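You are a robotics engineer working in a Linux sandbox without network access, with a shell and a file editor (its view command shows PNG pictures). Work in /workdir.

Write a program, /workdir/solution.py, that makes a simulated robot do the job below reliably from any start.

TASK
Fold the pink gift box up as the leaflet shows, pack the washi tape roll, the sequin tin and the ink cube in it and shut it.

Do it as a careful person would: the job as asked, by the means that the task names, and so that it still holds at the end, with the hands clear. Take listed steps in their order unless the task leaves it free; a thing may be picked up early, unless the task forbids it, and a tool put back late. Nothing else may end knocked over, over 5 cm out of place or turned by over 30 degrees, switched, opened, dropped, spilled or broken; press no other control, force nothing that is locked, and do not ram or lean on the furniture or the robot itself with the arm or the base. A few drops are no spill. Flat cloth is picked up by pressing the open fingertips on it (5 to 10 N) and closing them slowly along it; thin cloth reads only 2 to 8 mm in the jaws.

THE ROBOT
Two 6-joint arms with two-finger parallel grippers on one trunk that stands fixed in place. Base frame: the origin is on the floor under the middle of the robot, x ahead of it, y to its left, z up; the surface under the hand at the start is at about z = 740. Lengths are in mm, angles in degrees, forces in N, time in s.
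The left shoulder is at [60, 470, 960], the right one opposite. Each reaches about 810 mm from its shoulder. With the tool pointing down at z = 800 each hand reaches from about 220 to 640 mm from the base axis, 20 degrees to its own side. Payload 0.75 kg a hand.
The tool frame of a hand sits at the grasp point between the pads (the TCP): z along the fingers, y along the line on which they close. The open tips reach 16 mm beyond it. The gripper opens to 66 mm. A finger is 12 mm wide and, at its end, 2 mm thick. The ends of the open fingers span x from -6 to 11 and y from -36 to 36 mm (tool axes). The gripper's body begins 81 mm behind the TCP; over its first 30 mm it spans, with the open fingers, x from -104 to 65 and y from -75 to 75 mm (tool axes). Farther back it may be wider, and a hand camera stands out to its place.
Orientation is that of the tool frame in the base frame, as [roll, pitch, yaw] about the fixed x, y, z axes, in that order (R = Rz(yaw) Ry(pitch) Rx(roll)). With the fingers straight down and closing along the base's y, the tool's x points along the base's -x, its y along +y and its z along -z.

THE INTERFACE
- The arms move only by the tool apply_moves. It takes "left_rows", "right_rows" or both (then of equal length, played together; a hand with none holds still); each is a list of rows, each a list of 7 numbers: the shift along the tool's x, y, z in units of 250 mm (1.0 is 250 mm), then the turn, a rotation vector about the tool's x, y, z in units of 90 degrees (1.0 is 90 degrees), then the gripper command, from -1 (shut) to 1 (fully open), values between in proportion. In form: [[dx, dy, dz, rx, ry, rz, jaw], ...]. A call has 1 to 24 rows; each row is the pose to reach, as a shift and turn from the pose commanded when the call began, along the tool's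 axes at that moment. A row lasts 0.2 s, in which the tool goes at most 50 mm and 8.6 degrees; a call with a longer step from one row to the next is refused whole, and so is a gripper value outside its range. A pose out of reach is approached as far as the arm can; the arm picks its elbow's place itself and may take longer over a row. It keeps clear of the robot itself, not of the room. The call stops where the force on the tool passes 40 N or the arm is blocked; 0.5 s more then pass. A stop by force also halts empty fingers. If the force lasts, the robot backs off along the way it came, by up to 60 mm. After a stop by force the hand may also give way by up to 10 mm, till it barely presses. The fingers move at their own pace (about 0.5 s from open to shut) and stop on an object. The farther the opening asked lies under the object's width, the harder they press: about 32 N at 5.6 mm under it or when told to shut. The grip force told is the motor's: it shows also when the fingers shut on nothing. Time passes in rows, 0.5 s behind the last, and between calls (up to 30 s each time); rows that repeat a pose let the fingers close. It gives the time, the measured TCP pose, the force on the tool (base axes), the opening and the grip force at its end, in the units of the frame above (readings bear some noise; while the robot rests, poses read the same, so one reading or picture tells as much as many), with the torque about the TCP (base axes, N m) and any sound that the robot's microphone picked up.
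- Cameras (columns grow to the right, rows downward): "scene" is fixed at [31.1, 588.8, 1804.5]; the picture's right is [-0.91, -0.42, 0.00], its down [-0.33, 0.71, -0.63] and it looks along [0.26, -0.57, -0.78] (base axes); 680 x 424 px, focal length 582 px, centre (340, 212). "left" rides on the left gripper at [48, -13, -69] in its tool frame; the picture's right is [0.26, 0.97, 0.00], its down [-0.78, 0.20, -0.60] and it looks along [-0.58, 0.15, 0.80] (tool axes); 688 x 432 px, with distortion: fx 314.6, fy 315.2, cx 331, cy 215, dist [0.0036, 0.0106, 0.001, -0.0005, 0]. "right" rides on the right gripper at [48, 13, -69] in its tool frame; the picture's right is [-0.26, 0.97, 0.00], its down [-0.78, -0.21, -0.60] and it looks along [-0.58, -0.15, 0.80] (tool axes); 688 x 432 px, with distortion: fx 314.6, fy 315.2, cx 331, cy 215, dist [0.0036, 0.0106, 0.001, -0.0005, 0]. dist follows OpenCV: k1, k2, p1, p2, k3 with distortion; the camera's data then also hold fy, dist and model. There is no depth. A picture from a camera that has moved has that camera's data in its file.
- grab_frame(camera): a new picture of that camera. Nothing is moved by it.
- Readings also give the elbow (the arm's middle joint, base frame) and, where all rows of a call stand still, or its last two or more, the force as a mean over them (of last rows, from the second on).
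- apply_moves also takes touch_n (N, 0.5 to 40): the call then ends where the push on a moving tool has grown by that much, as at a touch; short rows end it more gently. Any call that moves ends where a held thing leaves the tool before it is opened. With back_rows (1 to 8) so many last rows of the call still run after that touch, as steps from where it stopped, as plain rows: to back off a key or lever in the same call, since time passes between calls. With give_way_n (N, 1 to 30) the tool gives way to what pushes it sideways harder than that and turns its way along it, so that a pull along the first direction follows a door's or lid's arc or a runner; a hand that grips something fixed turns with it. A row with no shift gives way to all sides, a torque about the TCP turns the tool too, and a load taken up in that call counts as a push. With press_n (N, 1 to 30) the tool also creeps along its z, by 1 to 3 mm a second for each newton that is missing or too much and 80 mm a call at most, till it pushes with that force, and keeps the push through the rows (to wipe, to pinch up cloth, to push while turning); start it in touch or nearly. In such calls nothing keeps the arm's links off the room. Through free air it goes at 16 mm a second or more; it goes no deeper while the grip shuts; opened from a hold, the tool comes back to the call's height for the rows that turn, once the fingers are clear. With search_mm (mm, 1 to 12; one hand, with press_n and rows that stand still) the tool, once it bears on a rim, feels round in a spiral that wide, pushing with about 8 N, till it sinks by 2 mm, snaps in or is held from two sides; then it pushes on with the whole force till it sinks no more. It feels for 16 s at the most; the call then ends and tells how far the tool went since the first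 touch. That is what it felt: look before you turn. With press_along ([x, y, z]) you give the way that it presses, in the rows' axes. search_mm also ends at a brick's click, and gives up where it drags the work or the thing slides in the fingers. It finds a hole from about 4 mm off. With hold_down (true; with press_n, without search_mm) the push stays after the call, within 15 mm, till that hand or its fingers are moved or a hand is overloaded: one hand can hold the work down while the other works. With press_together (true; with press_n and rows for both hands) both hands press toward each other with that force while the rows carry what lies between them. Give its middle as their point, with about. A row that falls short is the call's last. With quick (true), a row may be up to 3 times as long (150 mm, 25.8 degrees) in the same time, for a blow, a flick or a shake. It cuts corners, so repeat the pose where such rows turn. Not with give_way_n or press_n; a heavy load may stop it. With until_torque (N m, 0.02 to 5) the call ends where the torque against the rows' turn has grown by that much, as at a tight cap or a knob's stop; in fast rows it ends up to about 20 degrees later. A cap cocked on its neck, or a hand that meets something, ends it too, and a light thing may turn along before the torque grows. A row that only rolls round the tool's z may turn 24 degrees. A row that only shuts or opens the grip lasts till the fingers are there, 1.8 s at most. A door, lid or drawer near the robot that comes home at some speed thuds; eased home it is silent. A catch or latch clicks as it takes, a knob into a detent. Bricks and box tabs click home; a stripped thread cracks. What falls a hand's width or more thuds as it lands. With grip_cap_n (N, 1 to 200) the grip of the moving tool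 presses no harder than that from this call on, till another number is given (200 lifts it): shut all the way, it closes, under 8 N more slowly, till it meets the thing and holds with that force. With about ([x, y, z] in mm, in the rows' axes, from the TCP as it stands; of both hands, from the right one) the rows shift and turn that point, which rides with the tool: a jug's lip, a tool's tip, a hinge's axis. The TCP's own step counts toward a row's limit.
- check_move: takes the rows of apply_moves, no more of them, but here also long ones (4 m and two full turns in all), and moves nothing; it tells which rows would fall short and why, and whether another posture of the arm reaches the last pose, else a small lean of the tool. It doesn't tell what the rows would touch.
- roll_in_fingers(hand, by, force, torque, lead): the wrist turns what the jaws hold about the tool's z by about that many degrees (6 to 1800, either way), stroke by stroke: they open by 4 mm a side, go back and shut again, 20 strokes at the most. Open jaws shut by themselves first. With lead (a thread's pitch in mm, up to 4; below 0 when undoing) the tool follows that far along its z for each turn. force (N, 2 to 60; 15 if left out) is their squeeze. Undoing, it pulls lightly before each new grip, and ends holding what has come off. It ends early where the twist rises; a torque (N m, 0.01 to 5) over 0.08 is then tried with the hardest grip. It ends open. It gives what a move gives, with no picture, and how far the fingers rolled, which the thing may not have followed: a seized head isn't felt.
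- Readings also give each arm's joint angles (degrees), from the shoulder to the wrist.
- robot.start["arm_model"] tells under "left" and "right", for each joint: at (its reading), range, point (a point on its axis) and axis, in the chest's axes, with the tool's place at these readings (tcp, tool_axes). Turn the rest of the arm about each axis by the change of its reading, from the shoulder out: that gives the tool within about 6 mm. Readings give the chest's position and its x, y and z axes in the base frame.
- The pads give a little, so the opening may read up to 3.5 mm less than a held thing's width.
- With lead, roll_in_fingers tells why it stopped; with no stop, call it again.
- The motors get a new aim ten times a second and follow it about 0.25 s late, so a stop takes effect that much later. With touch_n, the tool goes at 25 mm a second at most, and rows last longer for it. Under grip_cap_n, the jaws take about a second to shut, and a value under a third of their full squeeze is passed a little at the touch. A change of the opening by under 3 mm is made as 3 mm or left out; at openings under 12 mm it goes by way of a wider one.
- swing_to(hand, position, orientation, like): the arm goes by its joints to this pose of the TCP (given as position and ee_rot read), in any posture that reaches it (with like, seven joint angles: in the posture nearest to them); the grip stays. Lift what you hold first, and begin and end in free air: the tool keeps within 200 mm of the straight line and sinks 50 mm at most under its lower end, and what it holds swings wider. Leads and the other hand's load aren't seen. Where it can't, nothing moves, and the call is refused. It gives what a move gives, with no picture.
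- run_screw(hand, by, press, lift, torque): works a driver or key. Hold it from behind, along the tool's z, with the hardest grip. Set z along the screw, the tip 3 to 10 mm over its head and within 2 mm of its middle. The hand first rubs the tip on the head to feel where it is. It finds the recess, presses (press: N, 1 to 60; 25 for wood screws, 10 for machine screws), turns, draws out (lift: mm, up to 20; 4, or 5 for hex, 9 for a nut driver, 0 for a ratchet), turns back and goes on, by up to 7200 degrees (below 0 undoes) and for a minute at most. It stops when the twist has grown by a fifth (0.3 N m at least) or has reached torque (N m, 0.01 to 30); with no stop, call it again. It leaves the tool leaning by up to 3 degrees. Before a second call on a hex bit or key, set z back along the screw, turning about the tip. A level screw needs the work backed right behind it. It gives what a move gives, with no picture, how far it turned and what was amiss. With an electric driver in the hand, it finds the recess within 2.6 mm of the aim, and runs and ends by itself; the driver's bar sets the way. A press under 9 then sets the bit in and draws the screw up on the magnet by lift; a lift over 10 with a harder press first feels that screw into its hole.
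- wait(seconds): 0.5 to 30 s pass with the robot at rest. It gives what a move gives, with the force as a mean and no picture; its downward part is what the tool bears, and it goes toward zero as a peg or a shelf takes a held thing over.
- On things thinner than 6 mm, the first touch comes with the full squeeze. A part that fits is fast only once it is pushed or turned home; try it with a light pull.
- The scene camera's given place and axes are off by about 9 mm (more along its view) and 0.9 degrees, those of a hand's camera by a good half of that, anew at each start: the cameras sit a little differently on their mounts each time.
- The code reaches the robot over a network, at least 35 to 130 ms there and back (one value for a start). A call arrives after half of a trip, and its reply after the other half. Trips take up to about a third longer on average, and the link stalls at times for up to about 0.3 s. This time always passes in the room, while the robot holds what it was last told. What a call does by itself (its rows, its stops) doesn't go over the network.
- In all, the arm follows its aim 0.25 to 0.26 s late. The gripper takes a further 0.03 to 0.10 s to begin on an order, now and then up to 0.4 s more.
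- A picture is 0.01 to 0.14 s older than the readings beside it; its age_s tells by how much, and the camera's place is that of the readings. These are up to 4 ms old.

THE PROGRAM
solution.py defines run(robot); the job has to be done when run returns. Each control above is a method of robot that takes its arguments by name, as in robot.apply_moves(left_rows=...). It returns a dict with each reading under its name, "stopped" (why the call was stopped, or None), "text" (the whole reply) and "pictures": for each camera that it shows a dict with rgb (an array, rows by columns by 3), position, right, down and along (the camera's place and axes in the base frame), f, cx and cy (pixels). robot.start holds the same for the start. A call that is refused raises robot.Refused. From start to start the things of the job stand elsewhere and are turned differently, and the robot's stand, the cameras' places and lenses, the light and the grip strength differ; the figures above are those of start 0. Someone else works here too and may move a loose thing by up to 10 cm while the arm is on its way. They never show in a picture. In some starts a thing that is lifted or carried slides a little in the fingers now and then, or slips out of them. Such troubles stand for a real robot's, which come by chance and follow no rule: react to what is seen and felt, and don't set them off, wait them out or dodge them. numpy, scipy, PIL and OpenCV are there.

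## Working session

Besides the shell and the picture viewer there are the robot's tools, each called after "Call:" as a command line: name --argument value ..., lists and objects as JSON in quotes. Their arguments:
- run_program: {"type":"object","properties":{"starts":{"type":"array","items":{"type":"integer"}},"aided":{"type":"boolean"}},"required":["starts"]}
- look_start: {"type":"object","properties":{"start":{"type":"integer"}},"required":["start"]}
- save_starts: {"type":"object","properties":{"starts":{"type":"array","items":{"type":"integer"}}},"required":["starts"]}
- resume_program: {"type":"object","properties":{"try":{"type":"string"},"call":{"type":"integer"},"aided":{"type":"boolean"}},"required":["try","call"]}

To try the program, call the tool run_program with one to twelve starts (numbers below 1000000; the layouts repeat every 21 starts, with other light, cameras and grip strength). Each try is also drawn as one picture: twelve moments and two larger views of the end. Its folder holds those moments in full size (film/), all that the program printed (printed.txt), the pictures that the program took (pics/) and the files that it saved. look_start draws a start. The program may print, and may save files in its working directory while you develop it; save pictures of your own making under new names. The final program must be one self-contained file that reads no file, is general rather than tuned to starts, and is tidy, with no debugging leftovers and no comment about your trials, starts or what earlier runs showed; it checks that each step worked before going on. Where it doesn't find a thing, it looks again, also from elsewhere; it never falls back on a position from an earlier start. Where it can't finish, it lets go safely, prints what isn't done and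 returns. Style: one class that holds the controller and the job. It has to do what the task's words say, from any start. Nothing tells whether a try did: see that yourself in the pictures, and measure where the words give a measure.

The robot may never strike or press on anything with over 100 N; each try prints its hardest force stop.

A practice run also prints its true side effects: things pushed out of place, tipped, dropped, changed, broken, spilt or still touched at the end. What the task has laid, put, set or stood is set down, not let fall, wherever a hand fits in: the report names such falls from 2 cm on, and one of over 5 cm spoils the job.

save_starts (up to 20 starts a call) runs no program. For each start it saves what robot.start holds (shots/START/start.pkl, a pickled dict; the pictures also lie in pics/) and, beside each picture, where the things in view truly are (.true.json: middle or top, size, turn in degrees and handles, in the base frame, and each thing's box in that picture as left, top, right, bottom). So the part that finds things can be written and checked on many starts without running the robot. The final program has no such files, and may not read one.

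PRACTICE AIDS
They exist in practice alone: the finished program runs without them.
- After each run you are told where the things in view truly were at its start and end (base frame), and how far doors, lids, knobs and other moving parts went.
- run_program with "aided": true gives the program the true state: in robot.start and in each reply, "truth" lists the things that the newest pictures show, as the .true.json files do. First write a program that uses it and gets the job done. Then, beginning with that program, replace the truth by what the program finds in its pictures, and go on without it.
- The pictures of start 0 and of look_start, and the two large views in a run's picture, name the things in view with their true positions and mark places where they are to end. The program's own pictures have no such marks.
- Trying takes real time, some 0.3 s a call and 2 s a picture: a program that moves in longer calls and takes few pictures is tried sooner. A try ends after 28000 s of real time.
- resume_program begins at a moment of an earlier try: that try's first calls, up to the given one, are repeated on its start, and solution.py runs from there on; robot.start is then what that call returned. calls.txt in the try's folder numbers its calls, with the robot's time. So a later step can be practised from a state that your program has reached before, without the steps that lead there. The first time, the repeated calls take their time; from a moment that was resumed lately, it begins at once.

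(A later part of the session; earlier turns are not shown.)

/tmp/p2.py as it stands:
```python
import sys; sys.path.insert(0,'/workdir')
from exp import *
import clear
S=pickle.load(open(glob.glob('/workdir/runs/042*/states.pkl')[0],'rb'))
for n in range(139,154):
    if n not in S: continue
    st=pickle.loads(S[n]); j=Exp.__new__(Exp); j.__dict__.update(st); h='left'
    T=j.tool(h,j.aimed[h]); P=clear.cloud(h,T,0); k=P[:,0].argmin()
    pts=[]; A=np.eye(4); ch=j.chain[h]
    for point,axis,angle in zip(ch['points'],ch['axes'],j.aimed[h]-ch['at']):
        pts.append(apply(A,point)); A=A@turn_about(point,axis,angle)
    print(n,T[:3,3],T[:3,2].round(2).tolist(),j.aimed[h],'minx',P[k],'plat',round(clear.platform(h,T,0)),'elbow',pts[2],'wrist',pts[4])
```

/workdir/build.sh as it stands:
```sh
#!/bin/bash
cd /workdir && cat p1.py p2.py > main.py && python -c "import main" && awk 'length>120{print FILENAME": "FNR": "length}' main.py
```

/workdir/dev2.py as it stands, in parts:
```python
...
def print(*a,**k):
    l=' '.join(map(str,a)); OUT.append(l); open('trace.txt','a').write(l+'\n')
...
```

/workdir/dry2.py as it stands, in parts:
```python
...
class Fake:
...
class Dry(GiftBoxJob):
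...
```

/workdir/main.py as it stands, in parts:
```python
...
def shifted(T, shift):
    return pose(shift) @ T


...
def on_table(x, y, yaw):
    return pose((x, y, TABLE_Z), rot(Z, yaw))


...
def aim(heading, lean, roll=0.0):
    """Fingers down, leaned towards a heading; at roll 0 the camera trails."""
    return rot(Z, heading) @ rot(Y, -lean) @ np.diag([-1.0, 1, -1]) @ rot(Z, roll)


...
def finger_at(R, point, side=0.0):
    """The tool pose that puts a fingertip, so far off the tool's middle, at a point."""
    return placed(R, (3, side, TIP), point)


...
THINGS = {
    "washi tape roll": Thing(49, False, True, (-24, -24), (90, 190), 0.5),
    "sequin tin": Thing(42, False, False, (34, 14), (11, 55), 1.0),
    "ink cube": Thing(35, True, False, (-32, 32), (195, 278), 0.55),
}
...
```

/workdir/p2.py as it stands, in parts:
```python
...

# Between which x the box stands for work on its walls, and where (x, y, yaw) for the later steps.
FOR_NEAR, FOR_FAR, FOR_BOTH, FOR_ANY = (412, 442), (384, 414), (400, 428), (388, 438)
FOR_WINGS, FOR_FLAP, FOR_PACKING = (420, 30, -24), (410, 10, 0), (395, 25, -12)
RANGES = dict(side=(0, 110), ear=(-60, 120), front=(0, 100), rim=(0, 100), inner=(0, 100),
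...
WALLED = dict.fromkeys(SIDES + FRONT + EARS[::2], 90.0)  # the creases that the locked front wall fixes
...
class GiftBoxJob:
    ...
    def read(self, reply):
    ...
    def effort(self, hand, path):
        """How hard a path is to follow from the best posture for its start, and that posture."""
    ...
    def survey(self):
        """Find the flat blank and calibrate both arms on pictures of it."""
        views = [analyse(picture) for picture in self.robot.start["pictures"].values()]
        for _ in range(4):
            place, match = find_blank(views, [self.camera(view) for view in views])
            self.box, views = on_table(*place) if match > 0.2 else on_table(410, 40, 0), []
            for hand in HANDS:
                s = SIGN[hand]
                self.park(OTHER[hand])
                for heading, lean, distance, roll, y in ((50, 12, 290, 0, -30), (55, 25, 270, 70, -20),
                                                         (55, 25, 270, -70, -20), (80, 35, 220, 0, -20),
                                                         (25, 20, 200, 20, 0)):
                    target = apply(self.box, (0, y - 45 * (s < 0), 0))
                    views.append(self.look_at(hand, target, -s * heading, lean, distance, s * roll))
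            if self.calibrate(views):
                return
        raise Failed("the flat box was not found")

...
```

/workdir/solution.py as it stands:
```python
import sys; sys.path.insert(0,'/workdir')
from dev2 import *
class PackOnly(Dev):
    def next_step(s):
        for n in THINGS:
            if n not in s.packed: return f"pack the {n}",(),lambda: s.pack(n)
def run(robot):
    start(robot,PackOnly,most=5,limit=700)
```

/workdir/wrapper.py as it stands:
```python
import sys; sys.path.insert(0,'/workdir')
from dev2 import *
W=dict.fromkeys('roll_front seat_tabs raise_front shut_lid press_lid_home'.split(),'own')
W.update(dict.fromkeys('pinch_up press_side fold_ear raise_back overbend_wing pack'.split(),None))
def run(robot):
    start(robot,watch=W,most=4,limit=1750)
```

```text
truly, at the start (base frame, mm): pink gift box middle [443.0, 65.0, 741.0], turned -164.0 degrees; washi tape roll middle [380.0, -332.0, 750.0], turned -78.0 degrees; pink gift box inside top [443.0, 63.0, 743.0], turned -164.0 degrees; sequin tin middle [470.0, -347.0, 750.0], turned -62.0 degrees; ink cube middle [538.0, -350.0, 750.0], turned -100.0 degrees; price board middle [409.0, -487.0, 777.0], turned -90.0 degrees; pink gift box right side middle [343.0, 36.0, 741.0], turned to 0.0 degrees (shut 90.0, open 0.0); ball nut middle [329.0, -455.0, 752.0], turned -90.0 degrees; header sign middle [489.0, -487.0, 779.0], turned -90.0 degrees; pink gift box right back ear middle [369.0, -54.0, 741.0], turned to 0.0 degrees (shut 90.0, open 0.0); pink gift box right front ear middle [316.0, 129.0, 741.0], turned to -0.0 degrees (shut 90.0, open 0.0); stand post middle [574.0, -452.0, 835.0], turned -90.0 degrees; ball nut middle [329.0, -519.0, 752.0], turned -90.0 degrees;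 pink gift box back wall middle [469.0, -26.0, 741.0], turned to -0.0 degrees (shut 90.0, open 0.0); pink gift box front wall middle [417.0, 155.0, 741.0], turned to -0.0 degrees (shut 90.0, open 0.0); parts holder middle [492.0, -487.0, 752.0], turned -90.0 degrees
truly, at the end (base frame, mm): pink gift box middle [443.0, 65.0, 741.0], turned -164.0 degrees; washi tape roll middle [427.0, 32.0, 753.0], turned -11.0 degrees; pink gift box inside top [443.0, 63.0, 743.0], turned -164.0 degrees; sequin tin middle [470.0, -347.0, 750.0], turned -62.0 degrees; ink cube middle [538.0, -350.0, 750.0], turned -100.0 degrees; pink gift box right back ear middle [369.0, -54.0, 742.0], turned to 0.0 degrees (shut 90.0, open 0.0); pink gift box inner wall middle [403.0, 205.0, 742.0], turned to -0.0 degrees (shut 90.0, open 0.0); pink gift box wall top middle [410.0, 180.0, 742.0], turned to -0.0 degrees (shut 90.0, open 0.0); pink gift box right lid wing middle [404.0, -140.0, 742.0], turned to 0.0 degrees (shut 90.0, open 0.0); pink gift box front wall middle [417.0, 155.0, 742.0], turned to 0.0 degrees (shut 90.0, open 0.0); pink gift box back wall middle [469.0, -26.0, 742.0], turned to 0.0 degrees (shut 90.0, open 0.0); pink gift box lid middle [493.0, -111.0, 742.0], turned to -0.0 degrees (shut 90.0, open 0.0); pink gift box left front ear middle [516.0, 186.0, 742.0], turned to 0.0 degrees (shut 90.0, open 0.0); pink gift box right front ear middle [316.0, 129.0, 742.0], turned to 0.0 degrees (shut 90.0, open 0.0); pink gift box right side middle [343.0, 36.0, 742.0], turned to 0.0 degrees (shut 90.0, open 0.0); pink gift box lid flap middle [517.0, -193.0, 741.0], turned to -0.0 degrees (shut 90.0, open 0.0)
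truly, parts that move: pink gift box right side turns from 90 (shut) to 0 (open) degrees: 0 at the start, 0 to 0 on the way, 0 at the end; pink gift box right back ear turns from 90 (shut) to 0 (open) degrees: 0 at the start, 0 to 0 on the way, 0 at the end; pink gift box right front ear turns from 90 (shut) to 0 (open) degrees: -0 at the start, -0 to -0 on the way, 0 at the end; pink gift box back wall turns from 90 (shut) to 0 (open) degrees: -0 at the start, -0 to -0 on the way, 0 at the end; pink gift box front wall turns from 90 (shut) to 0 (open) degrees: -0 at the start, -0 to -0 on the way, 0 at the end; pink gift box wall top turns from 90 (shut) to 0 (open) degrees: -0 at the start, -0 to -0 on the way, -0 at the end; pink gift box right lid wing turns from 90 (shut) to 0 (open) degrees: 0 at the start, 0 to 0 on the way, 0 at the end; pink gift box inner wall turns from 90 (shut) to 0 (open) degrees: 0 at the start, 0 to 0 on the way, -0 at the end
real 256s cpu 23s ['Trying to pack the sequin tin: the right hand cannot reach [ 458. -341.  816.].', '#88 t172 pack the sequin tin (from 81): [444  64  16] ']

start 150: the program ran to its end; ended at 194 s after 109 calls; force stops 0; side effects: none; picture: runs/086_start150/film.png
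truly, at the start (base frame, mm): pink gift box middle [416.0, 35.0, 741.0], turned 179.0 degrees; washi tape roll middle [380.0, -333.0, 750.0], turned -89.0 degrees; pink gift box inside top [416.0, 33.0, 743.0], turned 179.0 degrees; sequin tin middle [453.0, -317.0, 750.0], turned -84.0 degrees; ink cube middle [537.0, -336.0, 750.0], turned -82.0 degrees; pink gift box right side middle [312.0, 37.0, 741.0], turned to 0.0 degrees (shut 90.0, open 0.0); stand post middle [574.0, -452.0, 835.0], turned -90.0 degrees; price board middle [409.0, -487.0, 777.0], turned -90.0 degrees; header sign middle [489.0, -487.0, 779.0], turned -90.0 degrees; pink gift box right front ear middle [314.0, 134.0, 741.0], turned to -0.0 degrees (shut 90.0, open 0.0); pink gift box right back ear middle [310.0, -57.0, 741.0], turned to 0.0 degrees (shut 90.0, open 0.0); pink gift box front wall middle [418.0, 129.0, 741.0], turned to -0.0 degrees (shut 90.0, open 0.0); pink gift box back wall middle [414.0, -59.0, 741.0], turned to -0.0 degrees (shut 90.0, open 0.0); pink gift box wall top middle [419.0, 155.0, 741.0], turned to -0.0 degrees (shut 90.0, open 0.0); stand post middle [574.0, -522.0, 835.0], turned -90.0 degrees; pink gift box inner wall middle [419.0, 181.0, 741.0], turned to 0.0 degrees (shut 90.0, open 0.0)
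truly, at the end (base frame, mm): pink gift box middle [416.0, 35.0, 741.0], turned 179.0 degrees; washi tape roll middle [389.0, 10.0, 753.0], turned -37.0 degrees; pink gift box inside top [416.0, 33.0, 743.0], turned 179.0 degrees; sequin tin middle [450.0, 48.0, 753.0], turned -31.0 degrees; ink cube middle [385.0, 68.0, 753.0], turned -1.0 degrees; pink gift box lid flap middle [411.0, -233.0, 741.0], turned to -0.0 degrees (shut 90.0, open 0.0); pink gift box right lid wing middle [319.0, -149.0, 742.0], turned to 0.0 degrees (shut 90.0, open 0.0); pink gift box inner wall middle [419.0, 181.0, 742.0], turned to -0.0 degrees (shut 90.0, open 0.0); ball nut middle [329.0, -455.0, 752.0], turned -90.0 degrees; pink gift box right front ear middle [314.0, 134.0, 742.0], turned to 0.0 degrees (shut 90.0, open 0.0); pink gift box lid middle [413.0, -148.0, 742.0], turned to -0.0 degrees (shut 90.0, open 0.0); pink gift box wall top middle [419.0, 155.0, 742.0], turned to -0.0 degrees (shut 90.0, open 0.0); price board middle [409.0, -487.0, 777.0], turned -90.0 degrees; pink gift box front wall middle [418.0, 129.0, 742.0], turned to 0.0 degrees (shut 90.0, open 0.0); header sign middle [489.0, -487.0, 779.0], turned -90.0 degrees; ball nut middle [329.0, -519.0, 752.0], turned -90.0 degrees
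truly, parts that move: pink gift box right side turns from 90 (shut) to 0 (open) degrees: 0 at the start, 0 to 0 on the way, 0 at the end; pink gift box right front ear turns from 90 (shut) to 0 (open) degrees: -0 at the start, -0 to -0 on the way, 0 at the end; pink gift box right back ear turns from 90 (shut) to 0 (open) degrees: 0 at the start, 0 to 0 on the way, 0 at the end; pink gift box front wall turns from 90 (shut) to 0 (open) degrees: -0 at the start, -0 to -0 on the way, 0 at the end; pink gift box back wall turns from 90 (shut) to 0 (open) degrees: -0 at the start, -0 to -0 on the way, 0 at the end; pink gift box wall top turns from 90 (shut) to 0 (open) degrees: -0 at the start, -0 to -0 on the way, -0 at the end; pink gift box inner wall turns from 90 (shut) to 0 (open) degrees: 0 at the start, 0 to 0 on the way, -0 at the end; pink gift box lid flap turns from 90 (shut) to 0 (open) degrees: 0 at the start, 0 to 0 on the way, -0 at the end
real 260s cpu 19s ['#107 t188 pack the ink cube (from 78): [422  32  -1] ', 'The box is folded, packed and shut.']

start 151: the program ran to its end; ended at 178 s after 96 calls; force stops 0; side effects: none; picture: runs/086_start151/film.png
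truly, at the start (base frame, mm): pink gift box middle [366.0, 27.0, 741.0], turned -166.0 degrees; pink gift box inside top [366.0, 26.0, 743.0], turned -166.0 degrees; sequin tin middle [474.0, -352.0, 750.0], turned -81.0 degrees; ink cube middle [545.0, -274.0, 750.0], turned -59.0 degrees; pink gift box right side middle [265.0, 3.0, 741.0], turned to 0.0 degrees (shut 90.0, open 0.0); price board middle [409.0, -487.0, 777.0], turned -90.0 degrees; pink gift box right back ear middle [287.0, -88.0, 741.0], turned to 0.0 degrees (shut 90.0, open 0.0); pink gift box back wall middle [388.0, -64.0, 741.0], turned to -0.0 degrees (shut 90.0, open 0.0); header sign middle [489.0, -487.0, 779.0], turned -90.0 degrees; pink gift box right front ear middle [242.0, 97.0, 741.0], turned to -0.0 degrees (shut 90.0, open 0.0); ball nut middle [329.0, -519.0, 752.0], turned -90.0 degrees; pink gift box front wall middle [344.0, 119.0, 741.0], turned to -0.0 degrees (shut 90.0, open 0.0); stand post middle [574.0, -452.0, 835.0], turned -90.0 degrees; pink gift box wall top middle [338.0, 144.0, 741.0], turned to -0.0 degrees (shut 90.0, open 0.0); pink gift box right lid wing middle [318.0, -176.0, 741.0], turned to 0.0 degrees (shut 90.0, open 0.0); stand post middle [574.0, -522.0, 835.0], turned -90.0 degrees
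truly, at the end (base frame, mm): pink gift box middle [366.0, 27.0, 741.0], turned -166.0 degrees; washi tape roll middle [348.0, -2.0, 753.0], turned 2.0 degrees; pink gift box inside top [366.0, 26.0, 743.0], turned -166.0 degrees; sequin tin middle [398.0, 52.0, 753.0], turned 12.0 degrees; ink cube middle [328.0, 50.0, 753.0], turned 13.0 degrees; pink gift box inner wall middle [332.0, 169.0, 742.0], turned to -0.0 degrees (shut 90.0, open 0.0); pink gift box right lid wing middle [318.0, -176.0, 742.0], turned to 0.0 degrees (shut 90.0, open 0.0); pink gift box lid flap middle [429.0, -233.0, 741.0], turned to -0.0 degrees (shut 90.0, open 0.0); pink gift box wall top middle [338.0, 144.0, 742.0], turned to -0.0 degrees (shut 90.0, open 0.0); ball nut middle [329.0, -455.0, 752.0], turned -90.0 degrees; pink gift box lid middle [409.0, -151.0, 742.0], turned to -0.0 degrees (shut 90.0, open 0.0); pink gift box front wall middle [344.0, 119.0, 742.0], turned to 0.1 degrees (shut 90.0, open 0.0); price board middle [409.0, -487.0, 777.0], turned -90.0 degrees; pink gift box left front ear middle [444.0, 146.0, 742.0], turned to 0.0 degrees (shut 90.0, open 0.0); pink gift box right back ear middle [287.0, -88.0, 742.0], turned to 0.0 degrees (shut 90.0, open 0.0); pink gift box right front ear middle [242.0, 97.0, 742.0], turned to 0.1 degrees (shut 90.0, open 0.0)
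truly, parts that move: pink gift box right side turns from 90 (shut) to 0 (open) degrees: 0 at the start, 0 to 0.1 on the way, 0.1 at the end; pink gift box right back ear turns from 90 (shut) to 0 (open) degrees: 0 at the start, 0 to 0 on the way, 0 at the end; pink gift box back wall turns from 90 (shut) to 0 (open) degrees: -0 at the start, -0 to -0 on the way, 0 at the end; pink gift box right front ear turns from 90 (shut) to 0 (open) degrees: -0 at the start, -0 to 0.1 on the way, 0.1 at the end; pink gift box front wall turns from 90 (shut) to 0 (open) degrees: -0 at the start, -0 to 0.1 on the way, 0.1 at the end; pink gift box wall top turns from 90 (shut) to 0 (open) degrees: -0 at the start, -0 to -0 on the way, -0 at the end; pink gift box right lid wing turns from 90 (shut) to 0 (open) degrees: 0 at the start, 0 to 0 on the way, 0 at the end; pink gift box lid flap turns from 90 (shut) to 0 (open) degrees: 0 at the start, 0 to 0 on the way, -0 at the end
real 254s cpu 19s ['#94 t173 pack the ink cube (from 71): [367  33  14] ', 'The box is folded, packed and shut.']

start 135: the program ran to its end; ended at 168 s after 90 calls; force stops 0; side effects: none; picture: runs/086_start135/film.png
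truly, at the start (base frame, mm): pink gift box middle [429.0, 49.0, 741.0], turned -168.0 degrees; washi tape roll middle [365.0, -335.0, 750.0], turned -63.0 degrees; pink gift box inside top [430.0, 48.0, 743.0], turned -168.0 degrees; sequin tin middle [471.0, -330.0, 750.0], turned -90.0 degrees; ink cube middle [547.0, -297.0, 750.0], turned -112.0 degrees; pink gift box right side middle [327.0, 28.0, 741.0], turned to 0.0 degrees (shut 90.0, open 0.0); pink gift box right lid wing middle [375.0, -152.0, 741.0], turned to 0.0 degrees (shut 90.0, open 0.0); pink gift box lid flap middle [484.0, -213.0, 741.0], turned to 0.0 degrees (shut 90.0, open 0.0); pink gift box right front ear middle [308.0, 123.0, 741.0], turned to -0.0 degrees (shut 90.0, open 0.0); pink gift box front wall middle [410.0, 142.0, 741.0], turned to -0.0 degrees (shut 90.0, open 0.0); pink gift box right back ear middle [347.0, -63.0, 741.0], turned to 0.0 degrees (shut 90.0, open 0.0); ball nut middle [329.0, -455.0, 752.0], turned -90.0 degrees; pink gift box wall top middle [405.0, 167.0, 741.0], turned to -0.0 degrees (shut 90.0, open 0.0); price board middle [409.0, -487.0, 777.0], turned -90.0 degrees; pink gift box back wall middle [448.0, -43.0, 741.0], turned to -0.0 degrees (shut 90.0, open 0.0); pink gift box lid middle [467.0, -130.0, 741.0], turned to 0.0 degrees (shut 90.0, open 0.0)
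truly, at the end (base frame, mm): pink gift box middle [429.0, 50.0, 741.0], turned -168.0 degrees; washi tape roll middle [411.0, 22.0, 753.0], turned 0.0 degrees; pink gift box inside top [430.0, 48.0, 743.0], turned -168.0 degrees; sequin tin middle [471.0, -330.0, 750.0], turned -90.0 degrees; ink cube middle [547.0, -297.0, 750.0], turned -112.0 degrees; pink gift box inner wall middle [400.0, 192.0, 742.0], turned to -0.0 degrees (shut 90.0, open 0.0); pink gift box wall top middle [405.0, 167.0, 742.0], turned to -0.0 degrees (shut 90.0, open 0.0); pink gift box front wall middle [410.0, 142.0, 742.0], turned to 0.0 degrees (shut 90.0, open 0.0); pink gift box right back ear middle [347.0, -63.0, 742.0], turned to 0.0 degrees (shut 90.0, open 0.0); pink gift box right lid wing middle [375.0, -152.0, 742.0], turned to 0.0 degrees (shut 90.0, open 0.0); pink gift box back wall middle [449.0, -43.0, 742.0], turned to 0.0 degrees (shut 90.0, open 0.0); pink gift box lid middle [467.0, -130.0, 742.0], turned to -0.0 degrees (shut 90.0, open 0.0); pink gift box left front ear middle [511.0, 166.0, 742.0], turned to 0.0 degrees (shut 90.0, open 0.0); pink gift box right front ear middle [308.0, 123.0, 742.0], turned to 0.0 degrees (shut 90.0, open 0.0); pink gift box right side middle [327.0, 28.0, 742.0], turned to 0.0 degrees (shut 90.0, open 0.0); pink gift box lid flap middle [484.0, -213.0, 741.0], turned to 0.0 degrees (shut 90.0, open 0.0)
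truly, parts that move: pink gift box right side turns from 90 (shut) to 0 (open) degrees: 0 at the start, 0 to 0 on the way, 0 at the end; pink gift box right lid wing turns from 90 (shut) to 0 (open) degrees: 0 at the start, 0 to 0 on the way, 0 at the end; pink gift box lid flap turns from 90 (shut) to 0 (open) degrees: 0 at the start, 0 to 0 on the way, 0 at the end; pink gift box right front ear turns from 90 (shut) to 0 (open) degrees: -0 at the start, -0 to -0 on the way, 0 at the end; pink gift box front wall turns from 90 (shut) to 0 (open) degrees: -0 at the start, -0 to -0 on the way, 0 at the end; pink gift box right back ear turns from 90 (shut) to 0 (open) degrees: 0 at the start, 0 to 0 on the way, 0 at the end; pink gift box wall top turns from 90 (shut) to 0 (open) degrees: -0 at the start, -0 to -0 on the way, -0 at the end; pink gift box back wall turns from 90 (shut) to 0 (open) degrees: -0 at the start, -0 to -0 on the way, 0 at the end
real 240s cpu 23s ['Trying to pack the sequin tin: the right hand cannot reach [ 459. -328.  816.].', '#90 t167 pack the sequin tin (from 83): [426  52  12] ']

start 103: the program ran to its end; ended at 167 s after 90 calls; force stops 0; side effects: none; picture: runs/086_start103/film.png
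truly, at the start (base frame, mm): pink gift box middle [443.0, 65.0, 741.0], turned -164.0 degrees; washi tape roll middle [380.0, -332.0, 750.0], turned -78.0 degrees; pink gift box inside top [443.0, 63.0, 743.0], turned -164.0 degrees; sequin tin middle [470.0, -347.0, 750.0], turned -62.0 degrees; ink cube middle [538.0, -350.0, 750.0], turned -100.0 degrees; pink gift box right side middle [343.0, 36.0, 741.0], turned to 0.0 degrees (shut 90.0, open 0.0); pink gift box right back ear middle [369.0, -54.0, 741.0], turned to 0.0 degrees (shut 90.0, open 0.0); pink gift box right front ear middle [316.0, 129.0, 741.0], turned to -0.0 degrees (shut 90.0, open 0.0); pink gift box back wall middle [469.0, -26.0, 741.0], turned to -0.0 degrees (shut 90.0, open 0.0); pink gift box front wall middle [417.0, 155.0, 741.0], turned to -0.0 degrees (shut 90.0, open 0.0); pink gift box right lid wing middle [404.0, -140.0, 741.0], turned to 0.0 degrees (shut 90.0, open 0.0); price board middle [409.0, -487.0, 777.0], turned -90.0 degrees; pink gift box wall top middle [410.0, 180.0, 741.0], turned to -0.0 degrees (shut 90.0, open 0.0); stand post middle [574.0, -452.0, 835.0], turned -90.0 degrees; header sign middle [489.0, -487.0, 779.0], turned -90.0 degrees; pink gift box lid middle [493.0, -112.0, 741.0], turned to 0.0 degrees (shut 90.0, open 0.0)
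truly, at the end (base frame, mm): pink gift box middle [443.0, 65.0, 741.0], turned -164.0 degrees; washi tape roll middle [424.0, 33.0, 753.0], turned -10.0 degrees; pink gift box inside top [443.0, 63.0, 743.0], turned -164.0 degrees; sequin tin middle [470.0, -347.0, 750.0], turned -62.0 degrees; ink cube middle [538.0, -350.0, 750.0], turned -100.0 degrees; pink gift box inner wall middle [403.0, 205.0, 742.0], turned to -0.0 degrees (shut 90.0, open 0.0); pink gift box wall top middle [410.0, 180.0, 742.0], turned to -0.0 degrees (shut 90.0, open 0.0); pink gift box right back ear middle [369.0, -54.0, 742.0], turned to 0.0 degrees (shut 90.0, open 0.0); pink gift box front wall middle [417.0, 155.0, 742.0], turned to 0.0 degrees (shut 90.0, open 0.0); pink gift box right lid wing middle [404.0, -140.0, 741.0], turned to 0.0 degrees (shut 90.0, open 0.0); pink gift box back wall middle [469.0, -26.0, 741.0], turned to 0.0 degrees (shut 90.0, open 0.0); pink gift box lid middle [493.0, -112.0, 741.0], turned to -0.0 degrees (shut 90.0, open 0.0); pink gift box left front ear middle [516.0, 186.0, 742.0], turned to -0.0 degrees (shut 90.0, open 0.0); pink gift box right front ear middle [316.0, 129.0, 742.0], turned to 0.0 degrees (shut 90.0, open 0.0); pink gift box right side middle [343.0, 36.0, 742.0], turned to 0.0 degrees (shut 90.0, open 0.0); pink gift box lid flap middle [517.0, -193.0, 741.0], turned to -0.0 degrees (shut 90.0, open 0.0)
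truly, parts that move: pink gift box right side turns from 90 (shut) to 0 (open) degrees: 0 at the start, 0 to 0 on the way, 0 at the end; pink gift box right back ear turns from 90 (shut) to 0 (open) degrees: 0 at the start, 0 to 0 on the way, 0 at the end; pink gift box right front ear turns from 90 (shut) to 0 (open) degrees: -0 at the start, -0 to -0 on the way, 0 at the end; pink gift box back wall turns from 90 (shut) to 0 (open) degrees: -0 at the start, -0 to -0 on the way, 0 at the end; pink gift box front wall turns from 90 (shut) to 0 (open) degrees: -0 at the start, -0 to -0 on the way, 0 at the end; pink gift box right lid wing turns from 90 (shut) to 0 (open) degrees: 0 at the start, 0 to 0 on the way, 0 at the end; pink gift box wall top turns from 90 (shut) to 0 (open) degrees: -0 at the start, -0 to -0 on the way, -0 at the end; pink gift box lid turns from 90 (shut) to 0 (open) degrees: 0 at the start, 0 to 0 on the way, -0 at the end
real 250s cpu 23s ['Trying to pack the sequin tin: the right hand cannot reach [ 459. -341.  816.].', '#90 t166 pack the sequin tin (from 83): [444  64  15] ']

start 109: the program ran to its end; ended at 210 s after 121 calls; force stops 0; side effects: none; picture: runs/086_start109/film.png
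truly, at the start (base frame, mm): pink gift box middle [366.0, 27.0, 741.0], turned -166.0 degrees; washi tape roll middle [313.0, -355.0, 750.0], turned -76.0 degrees; pink gift box inside top [366.0, 26.0, 743.0], turned -166.0 degrees; sequin tin middle [474.0, -352.0, 750.0], turned -81.0 degrees; ink cube middle [545.0, -274.0, 750.0], turned -59.0 degrees; pink gift box right side middle [265.0, 3.0, 741.0], turned to 0.0 degrees (shut 90.0, open 0.0); pink gift box right back ear middle [287.0, -88.0, 741.0], turned to 0.0 degrees (shut 90.0, open 0.0); pink gift box back wall middle [388.0, -64.0, 741.0], turned to -0.0 degrees (shut 90.0, open 0.0); pink gift box right front ear middle [242.0, 97.0, 741.0], turned to -0.0 degrees (shut 90.0, open 0.0); pink gift box front wall middle [344.0, 119.0, 741.0], turned to -0.0 degrees (shut 90.0, open 0.0); pink gift box right lid wing middle [318.0, -176.0, 741.0], turned to 0.0 degrees (shut 90.0, open 0.0); pink gift box wall top middle [338.0, 144.0, 741.0], turned to -0.0 degrees (shut 90.0, open 0.0); pink gift box lid middle [409.0, -151.0, 741.0], turned to -0.0 degrees (shut 90.0, open 0.0); pink gift box left side middle [467.0, 52.0, 741.0], turned to 0.0 degrees (shut 90.0, open 0.0); pink gift box inner wall middle [332.0, 169.0, 741.0], turned to 0.0 degrees (shut 90.0, open 0.0); pink gift box left back ear middle [489.0, -39.0, 741.0], turned to 0.0 degrees (shut 90.0, open 0.0)
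truly, at the end (base frame, mm): pink gift box middle [366.0, 27.0, 741.0], turned -166.0 degrees; washi tape roll middle [346.0, -2.0, 753.0], turned 9.0 degrees; pink gift box inside top [366.0, 26.0, 743.0], turned -166.0 degrees; sequin tin middle [398.0, 50.0, 753.0], turned 12.0 degrees; ink cube middle [327.0, 52.0, 753.0], turned 13.0 degrees; pink gift box right lid wing middle [318.0, -176.0, 742.0], turned to 0.0 degrees (shut 90.0, open 0.0); pink gift box inner wall middle [332.0, 169.0, 742.0], turned to -0.0 degrees (shut 90.0, open 0.0); pink gift box lid flap middle [429.0, -233.0, 741.0], turned to 0.0 degrees (shut 90.0, open 0.0); pink gift box wall top middle [338.0, 144.0, 742.0], turned to -0.0 degrees (shut 90.0, open 0.0); ball nut middle [329.0, -455.0, 752.0], turned -90.0 degrees; pink gift box lid middle [409.0, -151.0, 742.0], turned to -0.0 degrees (shut 90.0, open 0.0); pink gift box front wall middle [344.0, 119.0, 742.0], turned to 0.1 degrees (shut 90.0, open 0.0); price board middle [409.0, -487.0, 777.0], turned -90.0 degrees; pink gift box left front ear middle [444.0, 146.0, 742.0], turned to 0.0 degrees (shut 90.0, open 0.0); pink gift box right back ear middle [287.0, -88.0, 742.0], turned to 0.0 degrees (shut 90.0, open 0.0); pink gift box right front ear middle [242.0, 97.0, 742.0], turned to 0.1 degrees (shut 90.0, open 0.0)
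truly, parts that move: pink gift box right side turns from 90 (shut) to 0 (open) degrees: 0 at the start, 0 to 0.1 on the way, 0.1 at the end; pink gift box right back ear turns from 90 (shut) to 0 (open) degrees: 0 at the start, 0 to 0 on the way, 0 at the end; pink gift box back wall turns from 90 (shut) to 0 (open) degrees: -0 at the start, -0 to 0.1 on the way, 0 at the end; pink gift box right front ear turns from 90 (shut) to 0 (open) degrees: -0 at the start, -0 to 0.1 on the way, 0.1 at the end; pink gift box front wall turns from 90 (shut) to 0 (open) degrees: -0 at the start, -0 to 0.1 on the way, 0.1 at the end; pink gift box right lid wing turns from 90 (shut) to 0 (open) degrees: 0 at the start, 0 to 0 on the way, 0 at the end; pink gift box wall top turns from 90 (shut) to 0 (open) degrees: -0 at the start, -0 to -0 on the way, -0 at the end; pink gift box lid turns from 90 (shut) to 0 (open) degrees: -0 at the start, -0 to -0 on the way, -0 at the end
real 301s cpu 21s ['#119 t205 pack the ink cube (from 96): [367  32  14] ', 'The box is folded, packed and shut.']
```

```bash
cd /workdir; grep -h Trying runs/086_*/trace.txt | sort | uniq -c | cut -c1-150; python - <<'E'
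s=open('/workdir/p2.py').read()
s=s.replace("on_table(*place) if match > 0.2 else on_table(410, 40, 0), []","on_table(*place if match > 0.2 else TABLE_MIDDLE), []")
s=s.replace("FOR_WINGS, FOR_FLAP, FOR_PACKING =","TABLE_MIDDLE = (410, 40, 0)  # where to look when the box is not in view\nFOR_WINGS, FOR_FLAP, FOR_PACKING =")
a="TABLE_MIDDLE = (410, 40, 0)  # where to look when the box is not in view\n"
s=s.replace(a,"").replace("# Between which x the box stands",a+"# Between which x the box stands")
open('/workdir/p2.py','w').write(s)
E
./build.sh; cat > pf.py <<'E'
import sys; sys.argv=['',5,'0']
from dry2 import *
import itertools
F=Fake(); j=Dry(F); j.angles.update(WALLED); j.angles.update({'back':35,'lid':8,'flap':62,'near wing':95,'far wing':95,'near back ear':90,'far back ear':90})
for d in itertools.product((-15,15),(-15,15),(-7,7)):
    j.box=on_table(*(np.array(FOR_PACKING)+d)); out=[]
    for n,t in THINGS.items():
        out.append([l for l in (12,20,28,36) if j.effort('right',[shifted(L:=j.box@finger_at(aim(90,l),np.r_[t.spot,9]+2*Y),120*Z),L])[1] is not None])
    print(d,out)
E
python pf.py; sed -i 's/most=4,limit=1750/most=5,limit=2100/' wrapper.py; cp wrapper.py solution.py
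```

```text
      1 Trying to pack the ink cube: the ink cube was missed.
      5 Trying to pack the sequin tin: the right hand cannot reach [ 432. -328.  816.].
      2 Trying to pack the sequin tin: the right hand cannot reach [ 458. -328.  816.].
      1 Trying to pack the sequin tin: the right hand cannot reach [ 458. -340.  816.].
      4 Trying to pack the sequin tin: the right hand cannot reach [ 458. -341.  816.].
      2 Trying to pack the sequin tin: the right hand cannot reach [ 459. -328.  816.].
      1 Trying to pack the sequin tin: the right hand cannot reach [ 459. -329.  816.].
      4 Trying to pack the sequin tin: the right hand cannot reach [ 459. -341.  816.].
      1 Trying to pack the sequin tin: the right hand cannot reach [ 460. -341.  816.].
(-15, -15, -7) [[12, 20, 28, 36], [12, 20, 28, 36], [12, 20, 28, 36]]
(-15, -15, 7) [[12, 20, 28, 36], [12, 20, 28, 36], [12, 20, 28, 36]]
(-15, 15, -7) [[12, 20, 28, 36], [12, 20, 28, 36], [12, 20, 28, 36]]
(-15, 15, 7) [[12, 20, 28, 36], [20, 28, 36], [12, 20, 28, 36]]
(15, -15, -7) [[12, 20, 28, 36], [12, 20, 28, 36], [12, 20, 28, 36]]
(15, -15, 7) [[12, 20, 28, 36], [12, 20, 28, 36], [12, 20, 28, 36]]
(15, 15, -7) [[12, 20, 28, 36], [20, 28, 36], [20, 28, 36]]
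(15, 15, 7) [[12, 20, 28, 36], [20, 28, 36], [20, 28, 36]]
```

```bash
cd /workdir && ls && cat wrapper.py && ./build.sh && wc -l main.py p1.py p2.py
```

```text
V.pkl
__pycache__
an1.pkl
an1.py
an2.py
an3.py
an4.py
an5.py
an6.py
an7.py
an8.py
an9.py
build.sh
clear.py
core.py
cs.py
dev.py
dev2.py
dist.py
dry.py
dry2.py
e022.py
exp.py
f1.py
f2.py
f3.py
f4.py
f5.py
feas.py
geo.py
it.py
it2.py
job.py
job_075.py
job_table_order.py
kin.py
lg.py
main.py
main_081.py
off.py
old_solution_075.py
p1.py
p1_081.py
p2.py
p2_081.py
pf.py
pics
reach.py
rect.py
runs
s_ears.py
sheet.py
shots
sm.py
solution.py
st_cal.pkl
start0
t1.py
t2.py
t3.py
t4.py
tab.py
tab2.py
ti.py
ti2.py
ti3.py
ti4.py
tm.py
tmpl.py
top.py
tr.sh
v
vis.py
vt.py
vt2.py
vt3.py
wrapper.py
x_pinch.py
import sys; sys.path.insert(0,'/workdir')
from dev2 import *
W=dict.fromkeys('roll_front seat_tabs raise_front shut_lid press_lid_home'.split(),'own')
W.update(dict.fromkeys('pinch_up press_side fold_ear raise_back overbend_wing pack'.split(),None))
def run(robot):
    start(robot,watch=W,most=5,limit=2100)
  1799 main.py
   635 p1.py
  1164 p2.py
  3598 total
```

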